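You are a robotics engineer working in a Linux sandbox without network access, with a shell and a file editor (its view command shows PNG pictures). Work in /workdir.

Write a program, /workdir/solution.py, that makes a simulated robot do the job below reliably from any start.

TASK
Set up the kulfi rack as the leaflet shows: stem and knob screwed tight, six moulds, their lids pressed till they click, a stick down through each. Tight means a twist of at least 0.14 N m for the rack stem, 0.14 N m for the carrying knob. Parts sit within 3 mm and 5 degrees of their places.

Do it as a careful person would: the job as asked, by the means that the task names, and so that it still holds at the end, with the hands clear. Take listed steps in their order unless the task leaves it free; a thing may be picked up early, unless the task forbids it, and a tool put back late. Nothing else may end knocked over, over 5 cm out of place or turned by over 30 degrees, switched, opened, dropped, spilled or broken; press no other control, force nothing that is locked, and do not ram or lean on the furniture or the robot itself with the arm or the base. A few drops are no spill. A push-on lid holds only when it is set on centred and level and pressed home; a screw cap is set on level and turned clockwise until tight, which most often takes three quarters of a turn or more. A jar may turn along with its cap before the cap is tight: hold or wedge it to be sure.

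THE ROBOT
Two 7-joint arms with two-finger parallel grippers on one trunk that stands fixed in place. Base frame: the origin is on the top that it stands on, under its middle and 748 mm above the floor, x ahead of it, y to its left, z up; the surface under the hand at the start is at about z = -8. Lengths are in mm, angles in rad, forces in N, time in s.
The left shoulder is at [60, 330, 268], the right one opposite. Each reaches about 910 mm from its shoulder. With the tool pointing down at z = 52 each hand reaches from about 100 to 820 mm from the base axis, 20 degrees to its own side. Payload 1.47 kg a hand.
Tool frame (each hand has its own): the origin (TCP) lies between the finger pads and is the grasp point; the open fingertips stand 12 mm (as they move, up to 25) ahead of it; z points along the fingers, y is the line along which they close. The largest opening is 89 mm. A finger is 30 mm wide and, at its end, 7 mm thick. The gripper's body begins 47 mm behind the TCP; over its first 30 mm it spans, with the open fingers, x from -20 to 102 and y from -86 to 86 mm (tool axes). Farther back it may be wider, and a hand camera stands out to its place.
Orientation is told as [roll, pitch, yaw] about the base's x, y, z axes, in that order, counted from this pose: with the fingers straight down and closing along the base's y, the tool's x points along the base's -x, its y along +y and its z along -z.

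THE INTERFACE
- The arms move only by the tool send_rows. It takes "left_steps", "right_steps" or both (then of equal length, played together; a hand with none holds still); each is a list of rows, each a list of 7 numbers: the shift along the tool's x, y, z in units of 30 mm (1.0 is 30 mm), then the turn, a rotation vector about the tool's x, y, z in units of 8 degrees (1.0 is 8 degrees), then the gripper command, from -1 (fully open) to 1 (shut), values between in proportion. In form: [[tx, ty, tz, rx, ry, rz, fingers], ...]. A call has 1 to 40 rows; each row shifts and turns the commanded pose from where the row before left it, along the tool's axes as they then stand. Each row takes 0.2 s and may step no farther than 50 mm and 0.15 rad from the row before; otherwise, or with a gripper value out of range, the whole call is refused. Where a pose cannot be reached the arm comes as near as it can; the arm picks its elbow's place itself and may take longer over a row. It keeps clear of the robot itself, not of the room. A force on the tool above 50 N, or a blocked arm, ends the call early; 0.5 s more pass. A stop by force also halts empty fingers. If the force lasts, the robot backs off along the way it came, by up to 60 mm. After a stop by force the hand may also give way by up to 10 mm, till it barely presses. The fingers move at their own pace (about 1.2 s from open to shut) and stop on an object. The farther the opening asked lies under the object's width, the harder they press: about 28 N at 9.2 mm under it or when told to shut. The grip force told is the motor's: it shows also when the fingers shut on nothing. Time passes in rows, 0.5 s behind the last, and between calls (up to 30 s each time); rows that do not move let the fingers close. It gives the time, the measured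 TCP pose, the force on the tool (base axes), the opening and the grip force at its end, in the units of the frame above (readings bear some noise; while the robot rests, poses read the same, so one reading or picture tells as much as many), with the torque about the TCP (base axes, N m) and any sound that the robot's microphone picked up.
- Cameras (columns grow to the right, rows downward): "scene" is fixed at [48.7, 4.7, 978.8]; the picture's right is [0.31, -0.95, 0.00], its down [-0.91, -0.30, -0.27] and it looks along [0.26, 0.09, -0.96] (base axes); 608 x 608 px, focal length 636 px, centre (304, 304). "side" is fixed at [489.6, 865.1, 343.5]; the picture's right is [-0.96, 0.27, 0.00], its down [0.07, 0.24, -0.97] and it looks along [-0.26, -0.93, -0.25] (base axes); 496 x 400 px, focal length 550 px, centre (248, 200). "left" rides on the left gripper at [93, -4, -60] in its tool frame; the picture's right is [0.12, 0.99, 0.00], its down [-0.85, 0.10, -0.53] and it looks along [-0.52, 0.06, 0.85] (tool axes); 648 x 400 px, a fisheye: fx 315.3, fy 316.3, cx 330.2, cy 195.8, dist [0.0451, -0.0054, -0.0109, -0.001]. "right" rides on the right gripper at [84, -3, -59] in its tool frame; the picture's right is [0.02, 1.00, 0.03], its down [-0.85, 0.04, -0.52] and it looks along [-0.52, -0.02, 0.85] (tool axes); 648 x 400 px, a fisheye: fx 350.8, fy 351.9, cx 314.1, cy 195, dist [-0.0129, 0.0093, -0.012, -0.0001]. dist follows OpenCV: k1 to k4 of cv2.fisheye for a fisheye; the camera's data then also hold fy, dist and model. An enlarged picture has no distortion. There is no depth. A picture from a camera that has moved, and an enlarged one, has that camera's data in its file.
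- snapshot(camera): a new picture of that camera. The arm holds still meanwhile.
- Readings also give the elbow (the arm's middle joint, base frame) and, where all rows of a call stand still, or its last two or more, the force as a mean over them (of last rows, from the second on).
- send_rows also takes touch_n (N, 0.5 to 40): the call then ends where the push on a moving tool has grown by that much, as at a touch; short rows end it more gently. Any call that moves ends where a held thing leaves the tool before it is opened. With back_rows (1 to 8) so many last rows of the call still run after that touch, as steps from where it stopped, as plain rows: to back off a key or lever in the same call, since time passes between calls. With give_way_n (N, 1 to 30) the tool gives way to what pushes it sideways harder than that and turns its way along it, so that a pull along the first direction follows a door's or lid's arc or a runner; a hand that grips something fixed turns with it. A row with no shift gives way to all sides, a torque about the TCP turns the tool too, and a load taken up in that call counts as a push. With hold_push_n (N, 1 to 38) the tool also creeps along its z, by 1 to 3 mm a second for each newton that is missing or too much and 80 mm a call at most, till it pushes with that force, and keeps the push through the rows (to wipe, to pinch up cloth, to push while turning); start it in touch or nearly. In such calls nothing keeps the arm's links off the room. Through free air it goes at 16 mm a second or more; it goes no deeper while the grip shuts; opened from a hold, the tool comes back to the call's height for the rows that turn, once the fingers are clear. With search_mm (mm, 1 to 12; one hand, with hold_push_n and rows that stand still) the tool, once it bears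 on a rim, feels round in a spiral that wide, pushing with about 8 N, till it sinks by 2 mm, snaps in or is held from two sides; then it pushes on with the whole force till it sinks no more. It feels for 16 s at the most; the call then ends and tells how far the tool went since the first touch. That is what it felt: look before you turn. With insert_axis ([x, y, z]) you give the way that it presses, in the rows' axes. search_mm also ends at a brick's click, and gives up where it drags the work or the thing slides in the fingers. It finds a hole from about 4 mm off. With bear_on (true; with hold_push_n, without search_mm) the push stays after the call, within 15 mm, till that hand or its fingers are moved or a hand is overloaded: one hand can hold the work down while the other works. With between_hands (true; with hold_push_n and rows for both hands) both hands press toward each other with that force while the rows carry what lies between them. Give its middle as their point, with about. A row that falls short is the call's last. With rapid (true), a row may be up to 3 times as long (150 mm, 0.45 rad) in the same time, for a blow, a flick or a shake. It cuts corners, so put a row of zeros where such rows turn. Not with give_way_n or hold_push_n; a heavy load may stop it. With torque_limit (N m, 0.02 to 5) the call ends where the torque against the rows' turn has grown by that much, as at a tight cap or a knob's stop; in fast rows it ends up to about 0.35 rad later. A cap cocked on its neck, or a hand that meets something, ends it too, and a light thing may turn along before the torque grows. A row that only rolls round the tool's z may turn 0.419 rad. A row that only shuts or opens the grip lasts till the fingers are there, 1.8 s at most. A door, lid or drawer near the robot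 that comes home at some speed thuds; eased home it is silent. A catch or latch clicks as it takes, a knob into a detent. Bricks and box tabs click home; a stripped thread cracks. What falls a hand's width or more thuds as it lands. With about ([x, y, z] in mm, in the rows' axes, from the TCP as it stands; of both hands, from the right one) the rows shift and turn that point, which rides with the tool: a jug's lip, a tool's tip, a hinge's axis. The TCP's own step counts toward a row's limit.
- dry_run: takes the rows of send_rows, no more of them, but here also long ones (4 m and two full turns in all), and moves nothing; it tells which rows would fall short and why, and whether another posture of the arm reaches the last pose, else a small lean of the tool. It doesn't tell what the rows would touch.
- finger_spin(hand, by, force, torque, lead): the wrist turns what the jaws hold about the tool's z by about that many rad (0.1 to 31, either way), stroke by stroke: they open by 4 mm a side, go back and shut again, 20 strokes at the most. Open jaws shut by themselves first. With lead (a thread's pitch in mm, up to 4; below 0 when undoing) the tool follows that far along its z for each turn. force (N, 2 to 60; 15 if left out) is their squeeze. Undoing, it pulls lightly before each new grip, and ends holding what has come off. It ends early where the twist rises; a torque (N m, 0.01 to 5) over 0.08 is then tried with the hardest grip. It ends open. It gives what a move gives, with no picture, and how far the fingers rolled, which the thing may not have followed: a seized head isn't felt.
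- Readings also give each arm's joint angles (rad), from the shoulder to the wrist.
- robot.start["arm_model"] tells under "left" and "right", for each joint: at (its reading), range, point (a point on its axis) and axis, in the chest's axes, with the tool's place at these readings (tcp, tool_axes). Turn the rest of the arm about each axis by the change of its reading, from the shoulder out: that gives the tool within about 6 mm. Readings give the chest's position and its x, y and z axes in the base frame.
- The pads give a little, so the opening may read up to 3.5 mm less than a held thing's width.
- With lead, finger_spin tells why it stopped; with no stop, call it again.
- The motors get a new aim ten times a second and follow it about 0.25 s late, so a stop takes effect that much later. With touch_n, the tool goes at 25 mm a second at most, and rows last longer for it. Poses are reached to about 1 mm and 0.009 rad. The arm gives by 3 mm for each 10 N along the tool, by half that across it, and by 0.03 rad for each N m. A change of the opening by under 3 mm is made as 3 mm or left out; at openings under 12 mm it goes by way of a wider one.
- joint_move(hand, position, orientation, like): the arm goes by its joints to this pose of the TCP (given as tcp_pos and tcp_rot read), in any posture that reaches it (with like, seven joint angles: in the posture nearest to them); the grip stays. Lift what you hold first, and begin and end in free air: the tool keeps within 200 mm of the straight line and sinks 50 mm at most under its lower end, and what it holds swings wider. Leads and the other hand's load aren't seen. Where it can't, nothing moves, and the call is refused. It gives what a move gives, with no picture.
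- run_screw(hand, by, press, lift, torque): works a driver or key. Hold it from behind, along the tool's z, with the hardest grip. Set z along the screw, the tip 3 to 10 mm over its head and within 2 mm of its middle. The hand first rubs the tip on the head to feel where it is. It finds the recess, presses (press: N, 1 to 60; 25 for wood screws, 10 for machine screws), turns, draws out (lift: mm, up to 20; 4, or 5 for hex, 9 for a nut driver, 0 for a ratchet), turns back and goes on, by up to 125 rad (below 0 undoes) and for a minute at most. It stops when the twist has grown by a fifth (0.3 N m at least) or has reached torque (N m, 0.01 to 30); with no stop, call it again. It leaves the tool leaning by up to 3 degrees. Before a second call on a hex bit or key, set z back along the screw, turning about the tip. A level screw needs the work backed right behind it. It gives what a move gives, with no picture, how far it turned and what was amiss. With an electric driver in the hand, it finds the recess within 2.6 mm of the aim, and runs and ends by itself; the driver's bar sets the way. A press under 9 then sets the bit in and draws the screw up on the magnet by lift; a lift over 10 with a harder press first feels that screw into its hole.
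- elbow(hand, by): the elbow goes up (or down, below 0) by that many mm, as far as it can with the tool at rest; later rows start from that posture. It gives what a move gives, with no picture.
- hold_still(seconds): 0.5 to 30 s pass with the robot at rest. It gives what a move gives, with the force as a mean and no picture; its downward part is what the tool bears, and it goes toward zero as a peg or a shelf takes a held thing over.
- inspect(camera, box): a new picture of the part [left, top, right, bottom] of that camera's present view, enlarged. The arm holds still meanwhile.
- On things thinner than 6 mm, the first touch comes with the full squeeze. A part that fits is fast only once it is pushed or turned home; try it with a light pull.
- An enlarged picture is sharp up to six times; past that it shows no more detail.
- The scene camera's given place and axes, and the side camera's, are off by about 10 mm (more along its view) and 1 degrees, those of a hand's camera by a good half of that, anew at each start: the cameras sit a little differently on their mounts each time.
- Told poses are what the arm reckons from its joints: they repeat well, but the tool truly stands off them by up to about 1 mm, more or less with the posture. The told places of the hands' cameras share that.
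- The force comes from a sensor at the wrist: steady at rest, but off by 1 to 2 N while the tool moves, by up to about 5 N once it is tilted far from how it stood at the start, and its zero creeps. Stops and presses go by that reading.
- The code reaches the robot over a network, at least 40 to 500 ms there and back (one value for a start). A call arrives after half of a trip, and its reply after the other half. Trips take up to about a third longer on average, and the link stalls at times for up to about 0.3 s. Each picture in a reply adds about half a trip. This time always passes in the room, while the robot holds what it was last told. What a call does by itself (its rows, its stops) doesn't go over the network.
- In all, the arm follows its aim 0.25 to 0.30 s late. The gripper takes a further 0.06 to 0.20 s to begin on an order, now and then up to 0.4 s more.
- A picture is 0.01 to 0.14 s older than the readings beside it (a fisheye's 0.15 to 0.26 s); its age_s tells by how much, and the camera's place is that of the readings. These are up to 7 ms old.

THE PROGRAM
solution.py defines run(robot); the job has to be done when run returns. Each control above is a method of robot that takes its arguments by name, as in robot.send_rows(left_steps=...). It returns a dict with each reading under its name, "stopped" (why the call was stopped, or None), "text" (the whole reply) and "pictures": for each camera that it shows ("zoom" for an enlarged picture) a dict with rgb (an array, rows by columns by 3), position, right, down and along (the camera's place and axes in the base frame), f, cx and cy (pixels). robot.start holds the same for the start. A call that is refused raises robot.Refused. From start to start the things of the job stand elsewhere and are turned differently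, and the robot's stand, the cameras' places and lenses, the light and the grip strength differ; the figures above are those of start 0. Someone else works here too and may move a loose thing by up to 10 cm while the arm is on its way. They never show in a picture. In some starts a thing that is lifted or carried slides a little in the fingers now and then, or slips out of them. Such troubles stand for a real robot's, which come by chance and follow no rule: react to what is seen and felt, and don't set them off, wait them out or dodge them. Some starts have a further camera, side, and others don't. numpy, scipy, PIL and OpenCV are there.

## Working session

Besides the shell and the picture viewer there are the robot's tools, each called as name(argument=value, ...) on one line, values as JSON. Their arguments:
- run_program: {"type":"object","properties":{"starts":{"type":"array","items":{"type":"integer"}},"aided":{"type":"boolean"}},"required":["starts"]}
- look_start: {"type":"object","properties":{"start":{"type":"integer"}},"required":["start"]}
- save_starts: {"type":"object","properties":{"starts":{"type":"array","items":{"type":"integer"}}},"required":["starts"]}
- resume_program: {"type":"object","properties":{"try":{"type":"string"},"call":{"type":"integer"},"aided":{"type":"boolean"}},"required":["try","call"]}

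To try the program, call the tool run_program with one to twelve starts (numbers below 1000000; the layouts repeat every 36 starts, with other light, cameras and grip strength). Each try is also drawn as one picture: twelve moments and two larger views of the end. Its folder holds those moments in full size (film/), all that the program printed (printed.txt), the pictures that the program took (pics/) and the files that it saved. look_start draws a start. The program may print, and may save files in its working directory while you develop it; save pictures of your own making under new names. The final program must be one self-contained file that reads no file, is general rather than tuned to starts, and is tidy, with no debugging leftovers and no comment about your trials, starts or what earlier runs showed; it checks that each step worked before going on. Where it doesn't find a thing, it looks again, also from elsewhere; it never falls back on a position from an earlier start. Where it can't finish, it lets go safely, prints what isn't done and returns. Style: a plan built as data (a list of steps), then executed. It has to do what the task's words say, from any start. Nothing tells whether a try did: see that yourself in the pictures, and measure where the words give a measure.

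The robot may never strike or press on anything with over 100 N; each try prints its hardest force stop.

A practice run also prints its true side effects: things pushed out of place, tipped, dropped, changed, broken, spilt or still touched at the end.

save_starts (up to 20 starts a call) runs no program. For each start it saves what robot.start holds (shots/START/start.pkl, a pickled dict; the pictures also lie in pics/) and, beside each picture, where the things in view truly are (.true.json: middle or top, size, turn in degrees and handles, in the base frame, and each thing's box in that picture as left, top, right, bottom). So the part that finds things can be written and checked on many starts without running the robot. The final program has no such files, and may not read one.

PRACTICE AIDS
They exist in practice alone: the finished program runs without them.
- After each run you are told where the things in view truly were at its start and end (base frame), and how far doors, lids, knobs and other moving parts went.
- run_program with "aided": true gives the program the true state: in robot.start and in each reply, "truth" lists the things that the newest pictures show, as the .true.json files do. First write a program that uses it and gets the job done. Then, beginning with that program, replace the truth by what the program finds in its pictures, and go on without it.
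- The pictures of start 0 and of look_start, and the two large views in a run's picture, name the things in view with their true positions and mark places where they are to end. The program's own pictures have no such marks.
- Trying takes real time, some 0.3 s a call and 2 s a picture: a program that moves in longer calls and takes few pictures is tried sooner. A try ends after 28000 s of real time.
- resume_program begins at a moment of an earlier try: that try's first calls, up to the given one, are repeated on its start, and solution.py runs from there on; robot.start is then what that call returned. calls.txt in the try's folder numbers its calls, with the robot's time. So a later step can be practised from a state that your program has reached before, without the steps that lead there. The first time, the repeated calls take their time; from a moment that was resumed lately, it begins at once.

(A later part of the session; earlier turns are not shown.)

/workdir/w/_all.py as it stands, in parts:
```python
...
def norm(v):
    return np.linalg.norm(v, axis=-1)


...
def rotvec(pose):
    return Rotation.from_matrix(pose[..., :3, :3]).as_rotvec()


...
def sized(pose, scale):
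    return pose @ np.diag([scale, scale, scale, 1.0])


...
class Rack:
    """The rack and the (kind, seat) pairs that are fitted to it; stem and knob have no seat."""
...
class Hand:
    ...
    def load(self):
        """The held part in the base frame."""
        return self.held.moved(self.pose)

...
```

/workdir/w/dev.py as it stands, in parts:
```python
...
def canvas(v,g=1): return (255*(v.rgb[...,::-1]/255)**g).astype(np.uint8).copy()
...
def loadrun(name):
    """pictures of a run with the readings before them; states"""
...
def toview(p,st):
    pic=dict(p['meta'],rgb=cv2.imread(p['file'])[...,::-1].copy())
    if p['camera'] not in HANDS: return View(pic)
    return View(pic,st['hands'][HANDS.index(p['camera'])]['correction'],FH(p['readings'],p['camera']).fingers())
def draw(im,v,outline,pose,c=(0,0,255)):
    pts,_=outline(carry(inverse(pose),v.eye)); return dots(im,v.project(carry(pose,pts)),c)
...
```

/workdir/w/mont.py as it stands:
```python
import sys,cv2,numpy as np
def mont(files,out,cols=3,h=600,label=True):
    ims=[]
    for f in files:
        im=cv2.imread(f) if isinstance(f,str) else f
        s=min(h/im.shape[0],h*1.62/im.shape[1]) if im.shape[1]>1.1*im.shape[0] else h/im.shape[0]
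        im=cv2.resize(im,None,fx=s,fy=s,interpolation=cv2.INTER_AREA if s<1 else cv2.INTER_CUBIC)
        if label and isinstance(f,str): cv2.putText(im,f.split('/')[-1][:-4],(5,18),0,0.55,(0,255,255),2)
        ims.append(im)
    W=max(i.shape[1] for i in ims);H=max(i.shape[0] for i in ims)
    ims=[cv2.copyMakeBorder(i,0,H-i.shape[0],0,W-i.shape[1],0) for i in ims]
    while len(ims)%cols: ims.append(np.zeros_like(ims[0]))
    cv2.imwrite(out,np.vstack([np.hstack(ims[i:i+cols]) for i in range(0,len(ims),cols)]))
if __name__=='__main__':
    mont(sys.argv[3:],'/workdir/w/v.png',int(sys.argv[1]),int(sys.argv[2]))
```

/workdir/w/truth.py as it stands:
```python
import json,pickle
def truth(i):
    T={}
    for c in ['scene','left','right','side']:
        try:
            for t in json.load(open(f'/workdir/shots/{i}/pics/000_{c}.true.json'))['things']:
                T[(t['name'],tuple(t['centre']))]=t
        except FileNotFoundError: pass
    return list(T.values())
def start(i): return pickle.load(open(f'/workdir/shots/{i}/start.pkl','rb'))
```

```bash
cd /workdir/w && cat sum.py log.sh calls.py && python sum.py '020*' 200
```

```text
"""troubles and odd replies of the runs that match"""
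import sys,glob,re
for d in sorted(glob.glob('/workdir/runs/%s'%sys.argv[1]),key=lambda d:(d.split('/')[-1][:3],int(d.split('start')[-1]))):
    L=[l for l in open(d+'/printed.txt').read().split('\n') if l]
    print('##',d.split('/')[-1],[l for l in L if l.startswith('==')][-1:]); seen=set(); 
    for l in L:
        if l.startswith(('   ','==','  pick','survey','[','Not done','The kulfi')) and not l.startswith('    '): continue
        if 'torque grew' in l or re.search(r"\['heard: snap'(, 'hardest[^']*')?\]",l): continue
        k=re.sub(r'#\d+ t=[\d.]+ \w+','',l)
        if k in seen: continue
        seen.add(k); print(l[:int(sys.argv[2]) if len(sys.argv)>2 else 210])
#!/bin/bash
grep -v '^$' /workdir/runs/$1*/printed.txt | sed -e "s/'size': \[[^]]*\], //g" -e "s/'name': //g" | cut -c1-${2:-200}; tail -1 /workdir/runs/$1*/calls.txt
import sys,pickle,numpy as np
np.set_printoptions(suppress=True,precision=2,linewidth=200)
log,S=pickle.load(open('/workdir/runs/%s/log.pkl'%sys.argv[1],'rb'))
base=S[-1]['call']-0 if False else 0
n=int(sys.argv[4]) if len(sys.argv)>4 else 0
for name,k,o in log:
    n+=not isinstance(o,str)
    if not int(sys.argv[2])<=n<=int(sys.argv[3]): continue
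    h=k.get('hand') or k.get('camera') or ('left' if 'left_steps' in k else 'right' if 'right_steps' in k else None)
    if isinstance(o,str): print(n,'REFUSED',name,h,np.array(k.get('position')),np.array(k.get('like'))); continue
    if name in('snapshot','inspect','hold_still'): print(n,name,h); continue
    print(n,name[:5],h[0],len(k.get(h+'_steps',[])) or '',k.get('touch_n',''),np.round(o[h+'_tcp_pos'],1),'q',np.array(o[h+'_joint angles']),'w',o[h+'_width'],'F',np.round(o[h+'_ft_force']),('like',np.array(k['like'])) if 'like' in k and np.abs(np.array(k['like'])-o[h+'_joint angles']).max()>0.15 else '',(o['stopped'] or '')[:60])
## 020_start40 ['== [take the hands clear] call 119 sim 296 real 683 cpu 133']
measure the rack with the right hand: the pictures of the rack don't agree
## 020_start43 ['== [take the hands clear] call 775 sim 1566 real 5588 cpu 3525']
  #103 t=179.8 send_rows ['stopped in row 5 (right hand): the held thing left the tool; the commanded pose is now the measured one']
set the stem on: stopped in row 5 (right hand): the held thing left the tool; the commanded pose is now the measured one
  #164 t=324.3 send_rows ["right hand out of reach, approached as far as the arm can: row 6 (row 6: the arm would meet the robot's body; short by 15.0 mm and 0.0 rad)"]
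  #165 t=325.1 send_rows ["right hand out of reach, approached as far as the arm can: row 1 (row 1: the arm would meet the robot's body; short by 28.0 mm and 0.0 rad)"]
  #168 t=328.3 send_rows ["right hand out of reach, approached as far as the arm can: row 1 (row 1: the arm would meet the robot's body; short by 15.0 mm and 0.0 rad)"]
set the stem on: no stem was found
  #299 t=593.9 send_rows ["right hand out of reach, approached as far as the arm can: row 3 (row 3: the arm would meet the robot's body; short by 15.0 mm and 0.0 rad)"]
  #307 t=601.7 send_rows ["right hand out of reach, approached as far as the arm can: row 1 (row 1: the arm would meet the robot's body; short by 16.0 mm and 0.0 rad)"]
  #308 t=602.5 send_rows ["right hand out of reach, approached as far as the arm can: row 1 (row 1: the arm would meet the robot's body; short by 29.0 mm and 0.0 rad)"]
  #428 t=855.0 send_rows ["right hand out of reach, approached as far as the arm can: row 4 (row 4: the arm would meet the robot's body; short by 16.0 mm and 0.0 rad)"]
  #430 t=857.3 send_rows ["right hand out of reach, approached as far as the arm can: row 1 (row 1: the arm would meet the robot's body; short by 25.0 mm and 0.0 rad)"]
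  #436 t=863.6 send_rows ["right hand out of reach, approached as far as the arm can: row 1 (row 1: the arm would meet the robot's body; short by 14.0 mm and 0.0 rad)"]
  #553 t=1111.3 send_rows ["right hand out of reach, approached as far as the arm can: row 4 (row 4: the arm would meet the robot's body; short by 12.0 mm and 0.0 rad)"]
  #554 t=1112.1 send_rows ["right hand out of reach, approached as far as the arm can: row 1 (row 1: the arm would meet the robot's body; short by 27.0 mm and 0.0 rad)"]
  #686 t=1382.9 send_rows ["right hand out of reach, approached as far as the arm can: row 1 (row 1: the arm would meet the robot's body; short by 26.0 mm and 0.0 rad)"]
## 020_start47 ['== [take the hands clear] call 700 sim 1146 real 1842 cpu 209']
  steady -17.128374462577057 [21.  -3.  -0.2] []
set lid 1 on: its place can't be reached
  #385 REFUSED joint_move it found no way there; nothing moved
set lid 4 on: its place can't be reached
set lid 6 on: its place can't be reached
put stick 1 in: the stick isn't where it was
## 020_start48 ['== [take the hands clear] call 432 sim 744 real 1217 cpu 127']
  #58 REFUSED joint_move it found no way there; nothing moved
put mould 2 in: the mould isn't where it was
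  #411 REFUSED joint_move it found no way there; nothing moved
  #412 REFUSED joint_move it found no way there; nothing moved
  #413 REFUSED joint_move it found no way there; nothing moved
set lid 2 on: its place can't be reached
  #414 REFUSED joint_move it found no way there; nothing moved
  #415 REFUSED joint_move it found no way there; nothing moved
  #416 REFUSED joint_move it found no way there; nothing moved
  #417 REFUSED joint_move it found no way there; nothing moved
  #418 REFUSED joint_move it found no way there; nothing moved
  #419 REFUSED joint_move it found no way there; nothing moved
## 020_start50 ['== [take the hands clear] call 645 sim 1101 real 1776 cpu 203']
set lid 2 on: its place can't be reached
set lid 4 on: its place can't be reached
  #436 REFUSED joint_move it found no way there; nothing moved
## 020_start59 ['== [take the hands clear] call 1169 sim 2189 real 2995 cpu 685']
set lid 1 on: no lid was found
  #598 REFUSED joint_move it found no way there; nothing moved
## 020_start62 ['== [take the hands clear] call 780 sim 1503 real 2863 cpu 711']
put mould 1 in: the mould isn't where it was
  aside right [228.  295.5  19.7] lean 1.80 open 51
  aside left [193.4 359.2  21.5] lean 2.10 open 56
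set lid 6 on: its place can't be reached
put stick 2 in: the stick stuck 18 mm over its place
put stick 2 in: the stick isn't seen in its place
put stick 2 in: the stick isn't where it was
put stick 2 in: the stick stuck 82 mm over its place
put the held part down: no free place can be reached
## 020_start63 ['== [take the hands clear] call 881 sim 1271 real 1951 cpu 437']
  #95 REFUSED joint_move it found no way there; nothing moved
  #102 REFUSED joint_move it found no way there; nothing moved
  #106 t=199.2 send_rows ["left hand out of reach, approached as far as the arm can: row 1 (row 1: the arm would meet the robot's body; short by 34.0 mm and 0.0 rad)"]
  #107 t=200.1 send_rows ["left hand out of reach, approached as far as the arm can: row 1 (row 1: the arm would meet the robot's body; short by 39.0 mm and 0.0 rad)"]
find the parts: the arm fell short
  #109 t=203.3 send_rows ["left hand out of reach, approached as far as the arm can: row 1 (row 1: the arm would meet the robot's body; short by 35.0 mm and 0.0 rad)"]
  #124 t=224.9 send_rows ["left hand out of reach, approached as far as the arm can: row 1 (row 1: the arm would meet the robot's body; short by 40.0 mm and 0.0 rad)"]
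  #171 REFUSED joint_move it found no way there; nothing moved
  #342 REFUSED joint_move it found no way there; nothing moved
  #526 t=752.1 send_rows ["left hand out of reach, approached as far as the arm can: row 3 (row 3: the arm would meet the robot's body; short by 17.0 mm and 0.0 rad)"]
  #527 t=753.0 send_rows ["left hand out of reach, approached as far as the arm can: row 1 (row 1: the arm would meet the robot's body; short by 18.0 mm and 0.0 rad)"]
  #576 REFUSED joint_move it found no way there; nothing moved
  #580 REFUSED joint_move it found no way there; nothing moved
  #584 t=863.3 send_rows ["left hand out of reach, approached as far as the arm can: row 1 (row 1: the arm would meet the robot's body; short by 22.0 mm and 0.0 rad)"]
  #585 t=864.1 send_rows ["left hand out of reach, approached as far as the arm can: row 1 (row 1: the arm would meet the robot's body; short by 31.0 mm and 0.0 rad)"]
  #649 REFUSED joint_move it found no way there; nothing moved
  #688 REFUSED joint_move it found no way there; nothing moved
  #694 REFUSED joint_move it found no way there; nothing moved
  #698 t=1035.6 send_rows ["left hand out of reach, approached as far as the arm can: row 1 (row 1: the arm would meet the robot's body; short by 29.0 mm and 0.0 rad)"]
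  #763 REFUSED joint_move it found no way there; nothing moved
take the hands clear: the arm fell short
## 020_start66 ['== [take the hands clear] call 766 sim 1387 real 2614 cpu 545']
  #97 t=181.3 send_rows ["right hand out of reach, approached as far as the arm can: row 4 (row 4: the arm would meet the robot's body; short by 15.0 mm and 0.0 rad)"]
  #98 t=182.1 send_rows ["right hand out of reach, approached as far as the arm can: row 1 (row 1: the arm would meet the robot's body; short by 40.0 mm and 0.0 rad)"]
  #99 REFUSED joint_move it found no way there; nothing moved
  aside right [191.5 260.2  23.6] lean 1.80 open 58
  #456 REFUSED joint_move it found no way there; nothing moved
  #696 t=1254.0 joint_move ['heard: thud', 'stopped (left hand): the held thing left the tool; the commanded pose is now the measured one']
put stick 5 in: stopped (left hand): the held thing left the tool; the commanded pose is now the measured one
put stick 5 in: the stick isn't where it was
## 020_start68 ['== [take the hands clear] call 684 sim 1202 real 1872 cpu 200']
set the knob on: the knob stuck 9 mm over its place
  steady -33.002021733153384 [39.  -3.   0.2] []
set lid 1 on: its place can't be reached
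set lid 5 on: the rack has been moved
## 020_start87 ['== [take the hands clear] call 670 sim 1198 real 1869 cpu 204']
  steady -88.12712505474934 [ 87.  -33.    2.1] ['lid', 'lid']
  aside right [337.2 -25.9  29.7] lean 0.26 open 61
  aside right [381.5  70.9  30.8] lean 0.13 open 61
set lid 2 on: the lid isn't where it was
set lid 5 on: the fingers met something on their way to the lid
## 020_start90 ['== [take the hands clear] call 456 sim 881 real 1810 cpu 299']
set the knob on: the knob stuck 10 mm over its place
  steady -74.26156613904183 [81.  -3.   0.2] []
  aside left [157.3 222.2  20.9] lean 2.10 open 58
click lid 1 home: the lid didn't click
  #437 t=843.0 send_rows ['stopped in row 2 (right hand): the held thing left the tool; the commanded pose is now the measured one']
click lid 1 home: stopped in row 2 (right hand): the held thing left the tool; the commanded pose is now the measured one
```

```bash
cd /workdir/w && ./log.sh 020_start40 200 | head -70; cat dev.py
```

```text
== [clear the left hand from the view] call 1 sim 3 real 3 cpu 1
== [clear the right hand from the view] call 3 sim 7 real 6 cpu 2
[0.8 0.8 0.9 0.8] [294.6  21.1   1.7] [ 0.2  0.  39.1] 1.0701 [-6.   7.7  0.7] [ 0.3  0.5 -0.2]
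== [measure the rack with the left hand] call 19 sim 39 real 63 cpu 14
[0.8 0.2 0.3 0.3] [295.3  20.3  -4.2] [-0.2  0.4 38.4] 1.0319 [7.2 0.4 3.2] [1.1 0.1 0.4]
[0.8 0.3 0.8 0.3] [294.9  20.7  -1.3] [ 0.2  0.1 39.2] 1.056 [ 7.8 -1.3 -8.9] [ 0.7  0.1 -0.5]
[0.8 0.3 0.8 0.3] [295.1  20.8  -1.1] [ 0.3  0.2 39.4] 1.0531 [ 7.5 -0.3 -7.9] [ 0.8  0.1 -0.6]
[0.8 0.2 0.8 0.8] [295.1  19.8  -6.1] [ 0.2  0.1 39.4] 1.0662 [ 6.7 -2.3 -8. ] [ 0.8  0.3 -0.6]
[0.8 0.2 0.3 0.3] [294.8  19.2  -9.2] [ 0.1  1.  38.5] 1.0359 [ 3.8 -2.5  6.6] [0.9 0.8 0.3]
[0.4 0.2 0.2 0.3] [294.8  19.8  -6.8] [-0.9  0.9 38.4] 1.0404 [ 7.5 -3.6  5.3] [0.4 0.1 0.2]
[0.5 0.3 0.2 0.3] [294.8  20.1  -4.7] [-0.9  0.6 39. ] 1.0428 [ 7.2 -3.1  1.3] [ 0.4  0.2 -0.3]
measure the rack with the right hand: the pictures of the rack don't agree
[0.8 0.2 0.6 0.3] [295.   20.3  -2.8] [ 0.2  0.1 38.9] 1.0253 [ 7.6 -1.2  3.3] [ 0.7  0.1 -0.1]
[0.8 0.3 0.8 0.3] [294.9  20.8  -0.1] [ 0.2  0.  39.1] 1.0309 [ 7.9 -0.5 -1.2] [ 0.7  0.  -0.3]
[0.8 0.3 0.8 0.2] [295.1  21.    0.4] [ 0.3  0.1 39.4] 1.0363 [ 7.2  0.1 -3.6] [ 0.8  0.1 -0.6]
[0.8 0.2 0.4 0.3] [294.9  20.3  -3.3] [ 0.3  0.3 39. ] 1.0407 [ 6.5 -1.4 -1.5] [ 0.7  0.3 -0.2]
[0.8 0.2 0.3 0.3] [294.7  19.6  -6.8] [ 0.   0.9 38.4] 1.0267 [ 4.2 -1.5  7.5] [0.9 0.7 0.4]
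[0.4 0.2 0.2 0.2] [294.3  19.7  -7.6] [-1.1  1.3 38.5] 1.0479 [ 7.8 -4.9  4.8] [ 0.2 -0.   0.1]
[0.4 0.2 0.2 0.3] [294.5  19.9  -5.6] [-0.9  1.  38.7] 1.0427 [ 8.  -4.2  3.8] [ 0.2 -0.  -0.1]
measure the rack with the right hand: the pictures of the rack don't agree
[0.8 0.2 0.2 0.3] [295.1  20.2  -3. ] [-0.   0.3 38.6] 1.031 [ 6.9 -0.1  1.7] [0.9 0.2 0.2]
[0.8 0.3 0.8 0.2] [295.   20.8   0.3] [ 0.2  0.1 39.1] 1.0306 [ 7.7 -0.3 -1.5] [ 0.7  0.1 -0.4]
[0.5 0.2 0.3 0.3] [295.   20.9  -0.7] [ 0.5  0.3 39.3] 1.0462 [ 7.1  0.2 -5.6] [ 0.8  0.2 -0.5]
[0.8 0.3 0.5 0.3] [295.1  20.1  -3.5] [ 0.2  0.2 39.3] 1.0387 [ 6.5 -1.4 -0.8] [ 0.8  0.3 -0.5]
[0.8 0.2 0.3 0.3] [294.7  19.2  -7.5] [ 0.   1.  38.6] 1.0245 [ 3.2 -1.5  8.8] [1.  0.9 0.3]
[0.8 0.2 0.2 0.3] [295.   20.3  -4.2] [-0.2  0.5 38.7] 1.0258 [ 6.4 -0.3  5.3] [0.9 0.3 0.1]
[0.8 0.2 0.3 0.2] [295.1  20.5  -2.4] [-0.3  0.4 38.8] 1.0288 [7.  0.5 2.5] [ 1.   0.2 -0. ]
measure the rack with the right hand: the pictures of the rack don't agree
[0.8 0.3 0.3 0.2] [295.3  20.5  -3.3] [-0.2  0.4 38.5] 1.0263 [6.9 0.2 4.2] [1.  0.2 0.3]
[0.8 0.3 0.8 0.3] [295.1  20.9  -0. ] [ 0.2  0.1 39.3] 1.0408 [ 7.6 -0.6 -4.8] [ 0.7  0.1 -0.6]
[0.4 0.2 0.3 0.3] [294.9  20.8  -3.4] [ 0.6  0.6 39.1] 1.0523 [ 6.5 -0.7 -3.8] [ 0.8  0.3 -0.3]
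[0.8 0.2 0.3 0.3] [295.1  20.3  -3.7] [ 0.3  0.3 39.1] 1.0446 [ 6.5 -1.6 -2.3] [ 0.7  0.3 -0.3]
[0.8 0.2 0.3 0.2] [295.   20.   -5.9] [-0.   0.8 38.4] 1.025 [ 5.1 -0.9  7.4] [1.  0.5 0.5]
[0.8 0.2 0.3 0.3] [295.1  20.5  -3.1] [-0.1  0.5 38.6] 1.0274 [ 6.8 -0.3  3.9] [0.9 0.2 0.2]
[0.7 0.2 0.3 0.2] [295.1  20.6  -2.5] [-0.5  0.5 38.7] 1.0301 [ 7.3 -0.5  2.7] [0.8 0.1 0. ]
measure the rack with the right hand: the pictures of the rack don't agree
[0.8 0.3 0.4 0.3] [295.   20.5  -2.2] [ 0.2  0.1 39.1] 1.0311 [ 7.5 -1.1  0.8] [ 0.7  0.1 -0.3]
[0.8 0.3 0.8 0.5] [294.8  20.9  -0.5] [ 0.2  0.  39.1] 1.0662 [  8.   -0.9 -13.2] [ 0.7  0.  -0.3]
[0.8 0.2 0.7 0.3] [295.1  20.3  -3.6] [ 0.3  0.2 39.5] 1.0522 [ 6.7 -1.4 -5.2] [ 0.8  0.3 -0.7]
[0.8 0.2 0.3 0.4] [295.   19.3  -9.2] [ 0.2  0.6 38.9] 1.0577 [ 5.2 -3.  -1.4] [ 0.8  0.5 -0. ]
[0.8 0.2 0.3 0.3] [294.8  19.2  -9.4] [ 0.1  0.9 38.6] 1.0364 [ 3.9 -2.5  6.8] [0.9 0.7 0.3]
[0.8 0.2 0.3 0.2] [295.1  20.4  -5.2] [-0.2  0.4 38.6] 1.0314 [ 7.  -0.5  4.7] [1.  0.2 0.2]
[0.7 0.3 0.3 0.3] [294.9  20.6  -2.6] [-0.5  0.3 38.9] 1.038 [ 7.4 -0.3  0.1] [ 0.8  0.1 -0.1]
measure the rack with the right hand: the pictures of the rack don't agree
[0.8 0.2 0.4 0.3] [295.2  20.3  -2.7] [ 0.1  0.1 39. ] 1.0243 [ 7.7 -1.1  3.6] [ 0.8  0.1 -0.2]
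[0.8 0.3 0.8 0.3] [295.1  20.8   0. ] [ 0.1 -0.  38.8] 1.0306 [ 8.4 -0.4 -1.2] [ 0.7 -0.1 -0. ]
[0.8 0.3 0.8 0.4] [295.1  20.7  -0.9] [ 0.2  0.2 39.4] 1.0549 [ 7.4 -0.7 -8.8] [ 0.7  0.2 -0.7]
[0.6 0.2 0.3 0.3] [294.8  20.7  -3.8] [ 0.5  0.8 38.4] 1.0358 [ 6.4 -1.5  1.4] [0.7 0.3 0.5]
[0.8 0.2 0.2 0.3] [294.9  19.2  -8.5] [ 0.2  0.8 38.9] 1.0335 [ 3.8 -2.9  6.5] [ 0.8  0.8 -0. ]
[0.8 0.3 0.8 0.3] [295.1  20.5  -1.6] [ 0.2  0.1 39.1] 1.0312 [ 7.8 -0.9  0.1] [ 0.7  0.1 -0.3]
[0.4 0.2 0.3 0.3] [294.6  20.   -5.1] [-0.8  1.  38.9] 1.0417 [ 8.  -3.7  3.1] [ 0.3  0.  -0.2]
measure the rack with the right hand: the pictures of the rack don't agree
== [put the held part down] call 117 sim 275 real 673 cpu 133
== [take the hands clear] call 119 sim 296 real 683 cpu 133
Not done: measure the rack with the right hand; find the parts; set the stem on; screw the stem tight; set the knob on; screw the knob tight; stand the rack firmly on the mat; put mould 1 in; put moul
119 296.1 s joint_move
import glob,pickle,sys
from mont import mont
from truth import truth,start
exec(compile(''.join(open(f).read() for f in sorted(glob.glob('/workdir/src/*.py'))),'/workdir/w/_all.py','exec'))
open('/workdir/w/_all.py','w').write(''.join(open(f).read() for f in sorted(glob.glob('/workdir/src/*.py'))))
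np.set_printoptions(suppress=True,precision=2,linewidth=170)
def canvas(v,g=1): return (255*(v.rgb[...,::-1]/255)**g).astype(np.uint8).copy()
def dots(im,px,c=(0,0,255),r=0):
    for p in np.clip(np.atleast_2d(px),-99,9999): cv2.circle(im,(int(round(p[0])),int(round(p[1]))),r,c,-1 if r<3 else 1)
    return im
import json
def loadpic(f):
    p=json.load(open(f[:-4]+'.json')); p['rgb']=cv2.imread(f)[...,::-1].copy(); return p
def loadrun(name):
    """pictures of a run with the readings before them; states"""
    d=glob.glob('/workdir/runs/%s'%name)[0]; log,states=pickle.load(open(d+'/log.pkl','rb'))
    files=[f for f in sorted(glob.glob(d+'/pics/*.png'),key=lambda f:int(f.split('/')[-1].split('_')[0])) if not f.split('/')[-1].startswith('000')]
    out=[]; last=None
    for n,(name,k,o) in enumerate(log):
        if isinstance(o,str): continue
        if 'left_tcp_pos' in o: last=o
        if name in('snapshot','inspect'):
            out.append(dict(call=n+1,camera=k['camera'],zoom=name=='inspect',file=files[len(out)] if len(out)<len(files) else None,meta=list(o['pictures'].values())[0],readings=last,truth=o.get('truth'),notes=o.get('notes',[])))
    return out,states,log
class FH:
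    def __init__(s,r,name): s.link=type('L',(),dict(readings=r)); s.name=name
    reading=Hand.reading; pose=Hand.pose; width=Hand.width; fingers=Hand.fingers
def toview(p,st):
    pic=dict(p['meta'],rgb=cv2.imread(p['file'])[...,::-1].copy())
    if p['camera'] not in HANDS: return View(pic)
    return View(pic,st['hands'][HANDS.index(p['camera'])]['correction'],FH(p['readings'],p['camera']).fingers())
def draw(im,v,outline,pose,c=(0,0,255)):
    pts,_=outline(carry(inverse(pose),v.eye)); return dots(im,v.project(carry(pose,pts)),c)
NAMES={'mould':'kulfi mould','lid':'mould lid','knob':'carrying knob','stem':'rack stem','stick':'bamboo stick','stem block':'rack stem','stick block':'bamboo stick'}
def mkworld(st):
    w=World(st['mat'].copy(),st['half']); w.rack=Rack(*st['rack']); w.surveyed=True; w.leaflet_span=st.get('span',(-230,230)); w.loose=[Part(k,p,w.scale) for k,p in st['loose']]; return w
def dev_note(*a,**k): pass
def dev_state(*a,**k): pass
def state_before(S,call):
    return ([s for s in S if s['call']<=call and s['rack']] or [S[-1]])[-1]
def noted(run,tag):
    P,S,L=loadrun(run); ref=np.cumsum([isinstance(l[2],str) for l in L])
    for p in P:
        p['n']=p['call']-ref[p['call']-1]
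        for t,k in p['notes']:
            if t==tag: yield p,k,dict(state_before(S,p['n']),hands=S[-1]['hands'])
def drawmet(v,thing,solids=(),im=None,txt=''):
    im=canvas(v) if im is None else im; local=inverse(v.pose)@sized(thing.pose,thing.scale); P,T=in_sight(v,thing,solids)(inverse(local)[:3,3])
    if len(P):
        px,n=trace(v,local,P,T); s=v.shows(px); px,n=px[s],n[s]; pm=v.focal[0]/norm(carry(local,P[s].mean(0)))
        o,w=nearest_edges(v,px,n,max(2,0.6*pm)); met=(w>0)&(np.abs(o)<max(0.8,0.35*pm)); dots(im,px[met],(0,255,255),1); dots(im,px[~met],(255,0,0),1)
    cv2.putText(im,txt,(5,20),0,0.6,(0,0,255),2); return im
```

```bash
cd /workdir/w && cat mont.py | head -20; cat > t25.py <<'E'
from dev import *
P,S,L=loadrun('020_start40')
for p in P[:16]: print(p['call'],p['camera'],p['zoom'],p['file'].split('/')[-1],np.round(p['meta']['position']),p['meta']['f'])
st=S[2]
rack=Rack(*st['rack'])
Z=[p for p in P if p['camera']=='right' and p['zoom']][:4]
V=[toview(p,st) for p in Z]
ims=[draw(canvas(v),v,rack.outline,sized(rack.pose,rack.scale)) for v in V]
cv2.imwrite('m0.png',np.vstack([np.hstack([cv2.resize(i,(600,600)) for i in ims[k:k+2]]) for k in (0,2)]))
E
python t25.py
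```

```text
import sys,cv2,numpy as np
def mont(files,out,cols=3,h=600,label=True):
    ims=[]
    for f in files:
        im=cv2.imread(f) if isinstance(f,str) else f
        s=min(h/im.shape[0],h*1.62/im.shape[1]) if im.shape[1]>1.1*im.shape[0] else h/im.shape[0]
        im=cv2.resize(im,None,fx=s,fy=s,interpolation=cv2.INTER_AREA if s<1 else cv2.INTER_CUBIC)
        if label and isinstance(f,str): cv2.putText(im,f.split('/')[-1][:-4],(5,18),0,0.55,(0,255,255),2)
        ims.append(im)
    W=max(i.shape[1] for i in ims);H=max(i.shape[0] for i in ims)
    ims=[cv2.copyMakeBorder(i,0,H-i.shape[0],0,W-i.shape[1],0) for i in ims]
    while len(ims)%cols: ims.append(np.zeros_like(ims[0]))
    cv2.imwrite(out,np.vstack([np.hstack(ims[i:i+cols]) for i in range(0,len(ims),cols)]))
if __name__=='__main__':
    mont(sys.argv[3:],'/workdir/w/v.png',int(sys.argv[1]),int(sys.argv[2]))
4 scene False 005_scene.png [-110.  -16. 1286.] 835.2
7 left False 009_left.png [303.  59. 361.] 318.4
10 left True 013_zoom.png [307.  76. 361.] 968.2
13 left True 017_zoom.png [420.  29. 194.] 586.5
16 left True 020_zoom.png [ 330. -151.  299.] 938.8
19 left True 024_zoom.png [222.  -1. 228.] 613.0
20 scene False 025_scene.png [-110.  -16. 1286.] 835.2
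25 right False 032_right.png [303. -28. 363.] 343.8
28 right True 035_zoom.png [311. -23. 363.] 967.6
31 right True 039_zoom.png [423.  25. 196.] 584.6
34 right True 042_zoom.png [334. 203. 300.] 937.6
37 right True 046_zoom.png [226.  53. 230.] 614.9
38 scene False 047_scene.png [-110.  -16. 1286.] 835.2
41 right False 051_right.png [303. -28. 362.] 343.8
44 right True 054_zoom.png [311. -24. 363.] 966.9
47 right True 058_zoom.png [423.  24. 196.] 584.6
```

View /workdir/w/m0.png

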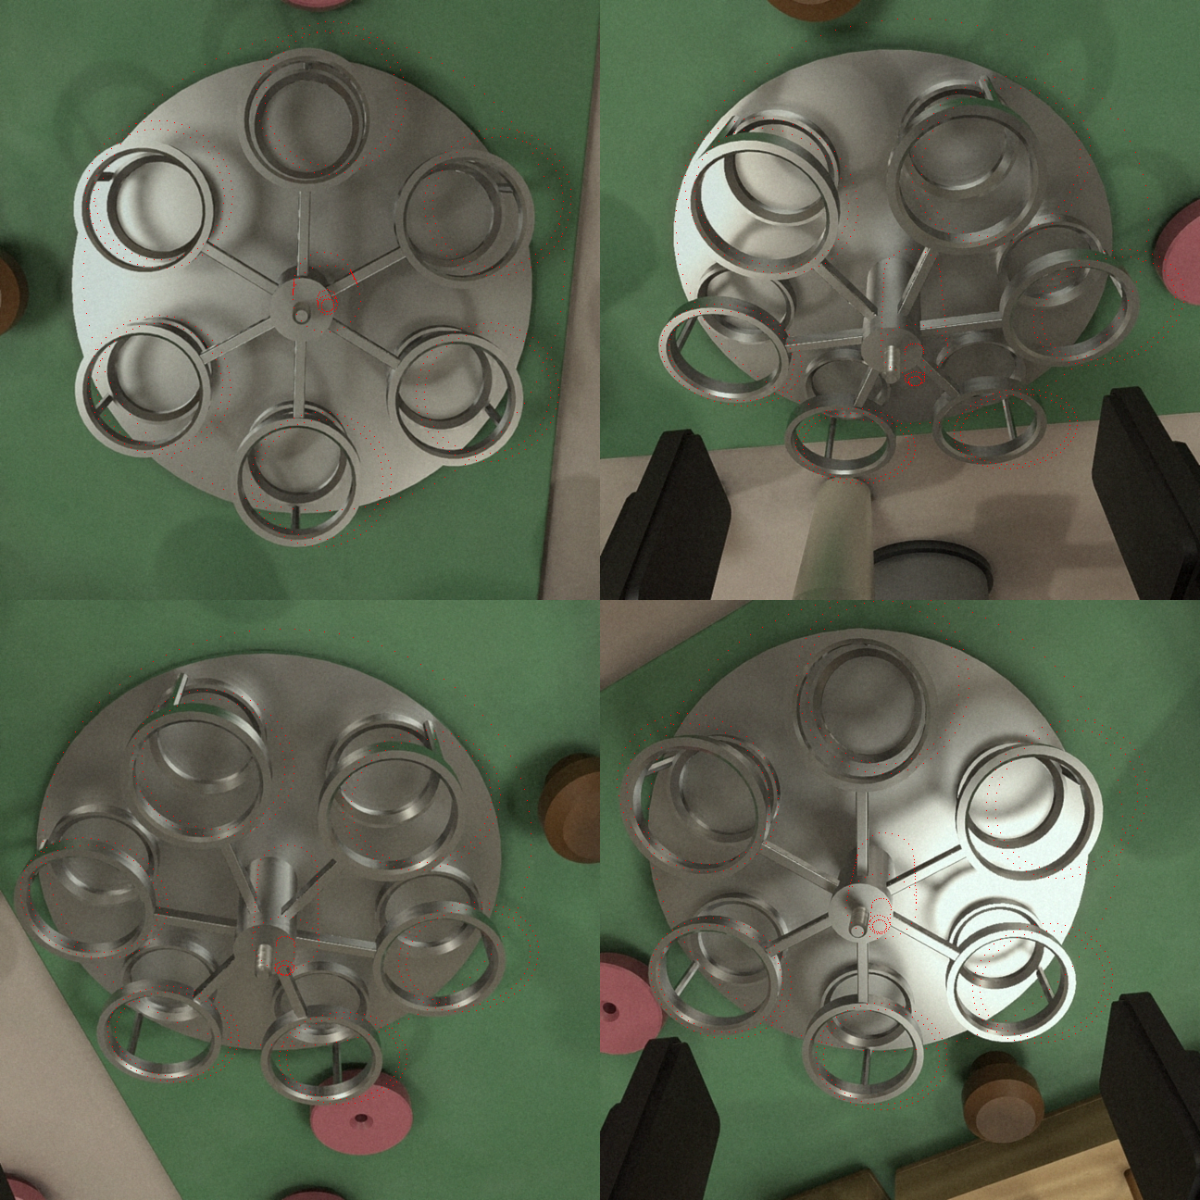

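```bash
cd /workdir/w && cat sub.py; cat > t26.py <<'E'
from dev import *
C=[]
for d in sorted(glob.glob('/workdir/runs/0[12]*')):
    try: L,S=pickle.load(open(d+'/log.pkl','rb'))
    except Exception: continue
    if not S or not isinstance(S[-1],dict) or 'hands' not in S[-1]: continue
    for h in S[-1]['hands']:
        if norm(h['correction'][:3,3])>0: C.append(np.r_[h['correction'][:3,3],rotvec(h['correction'])*57.3])
C=np.unique(np.round(C,0 if 0 else 1),axis=0); print(len(C),C.std(0),np.abs(C).max(0))
E
python t26.py; ls /workdir/runs | cut -c1-3 | uniq -c
```

```text
def sub(f,a,b):
    f='/workdir/src/'+f; s=open(f).read(); assert s.count(a)==1,(f,s.count(a),a); open(f,'w').write(s.replace(a,b))
def span(f,a,b,new):
    f='/workdir/src/'+f; s=open(f).read(); i=s.index(a); j=s.index(b,i) if b else len(s); open(f,'w').write(s[:i]+new+s[j:])
79 [2.92 3.13 4.32 0.35 0.42 0.36] [8.7 8.8 9.6 0.8 0.9 0.9]
      1 003
      1 004
      1 005
      1 006
      1 007
      1 008
      1 009
      1 010
      1 011
      1 012
      1 013
      1 014
      4 016
     12 017
      1 018
     12 019
     12 020
```

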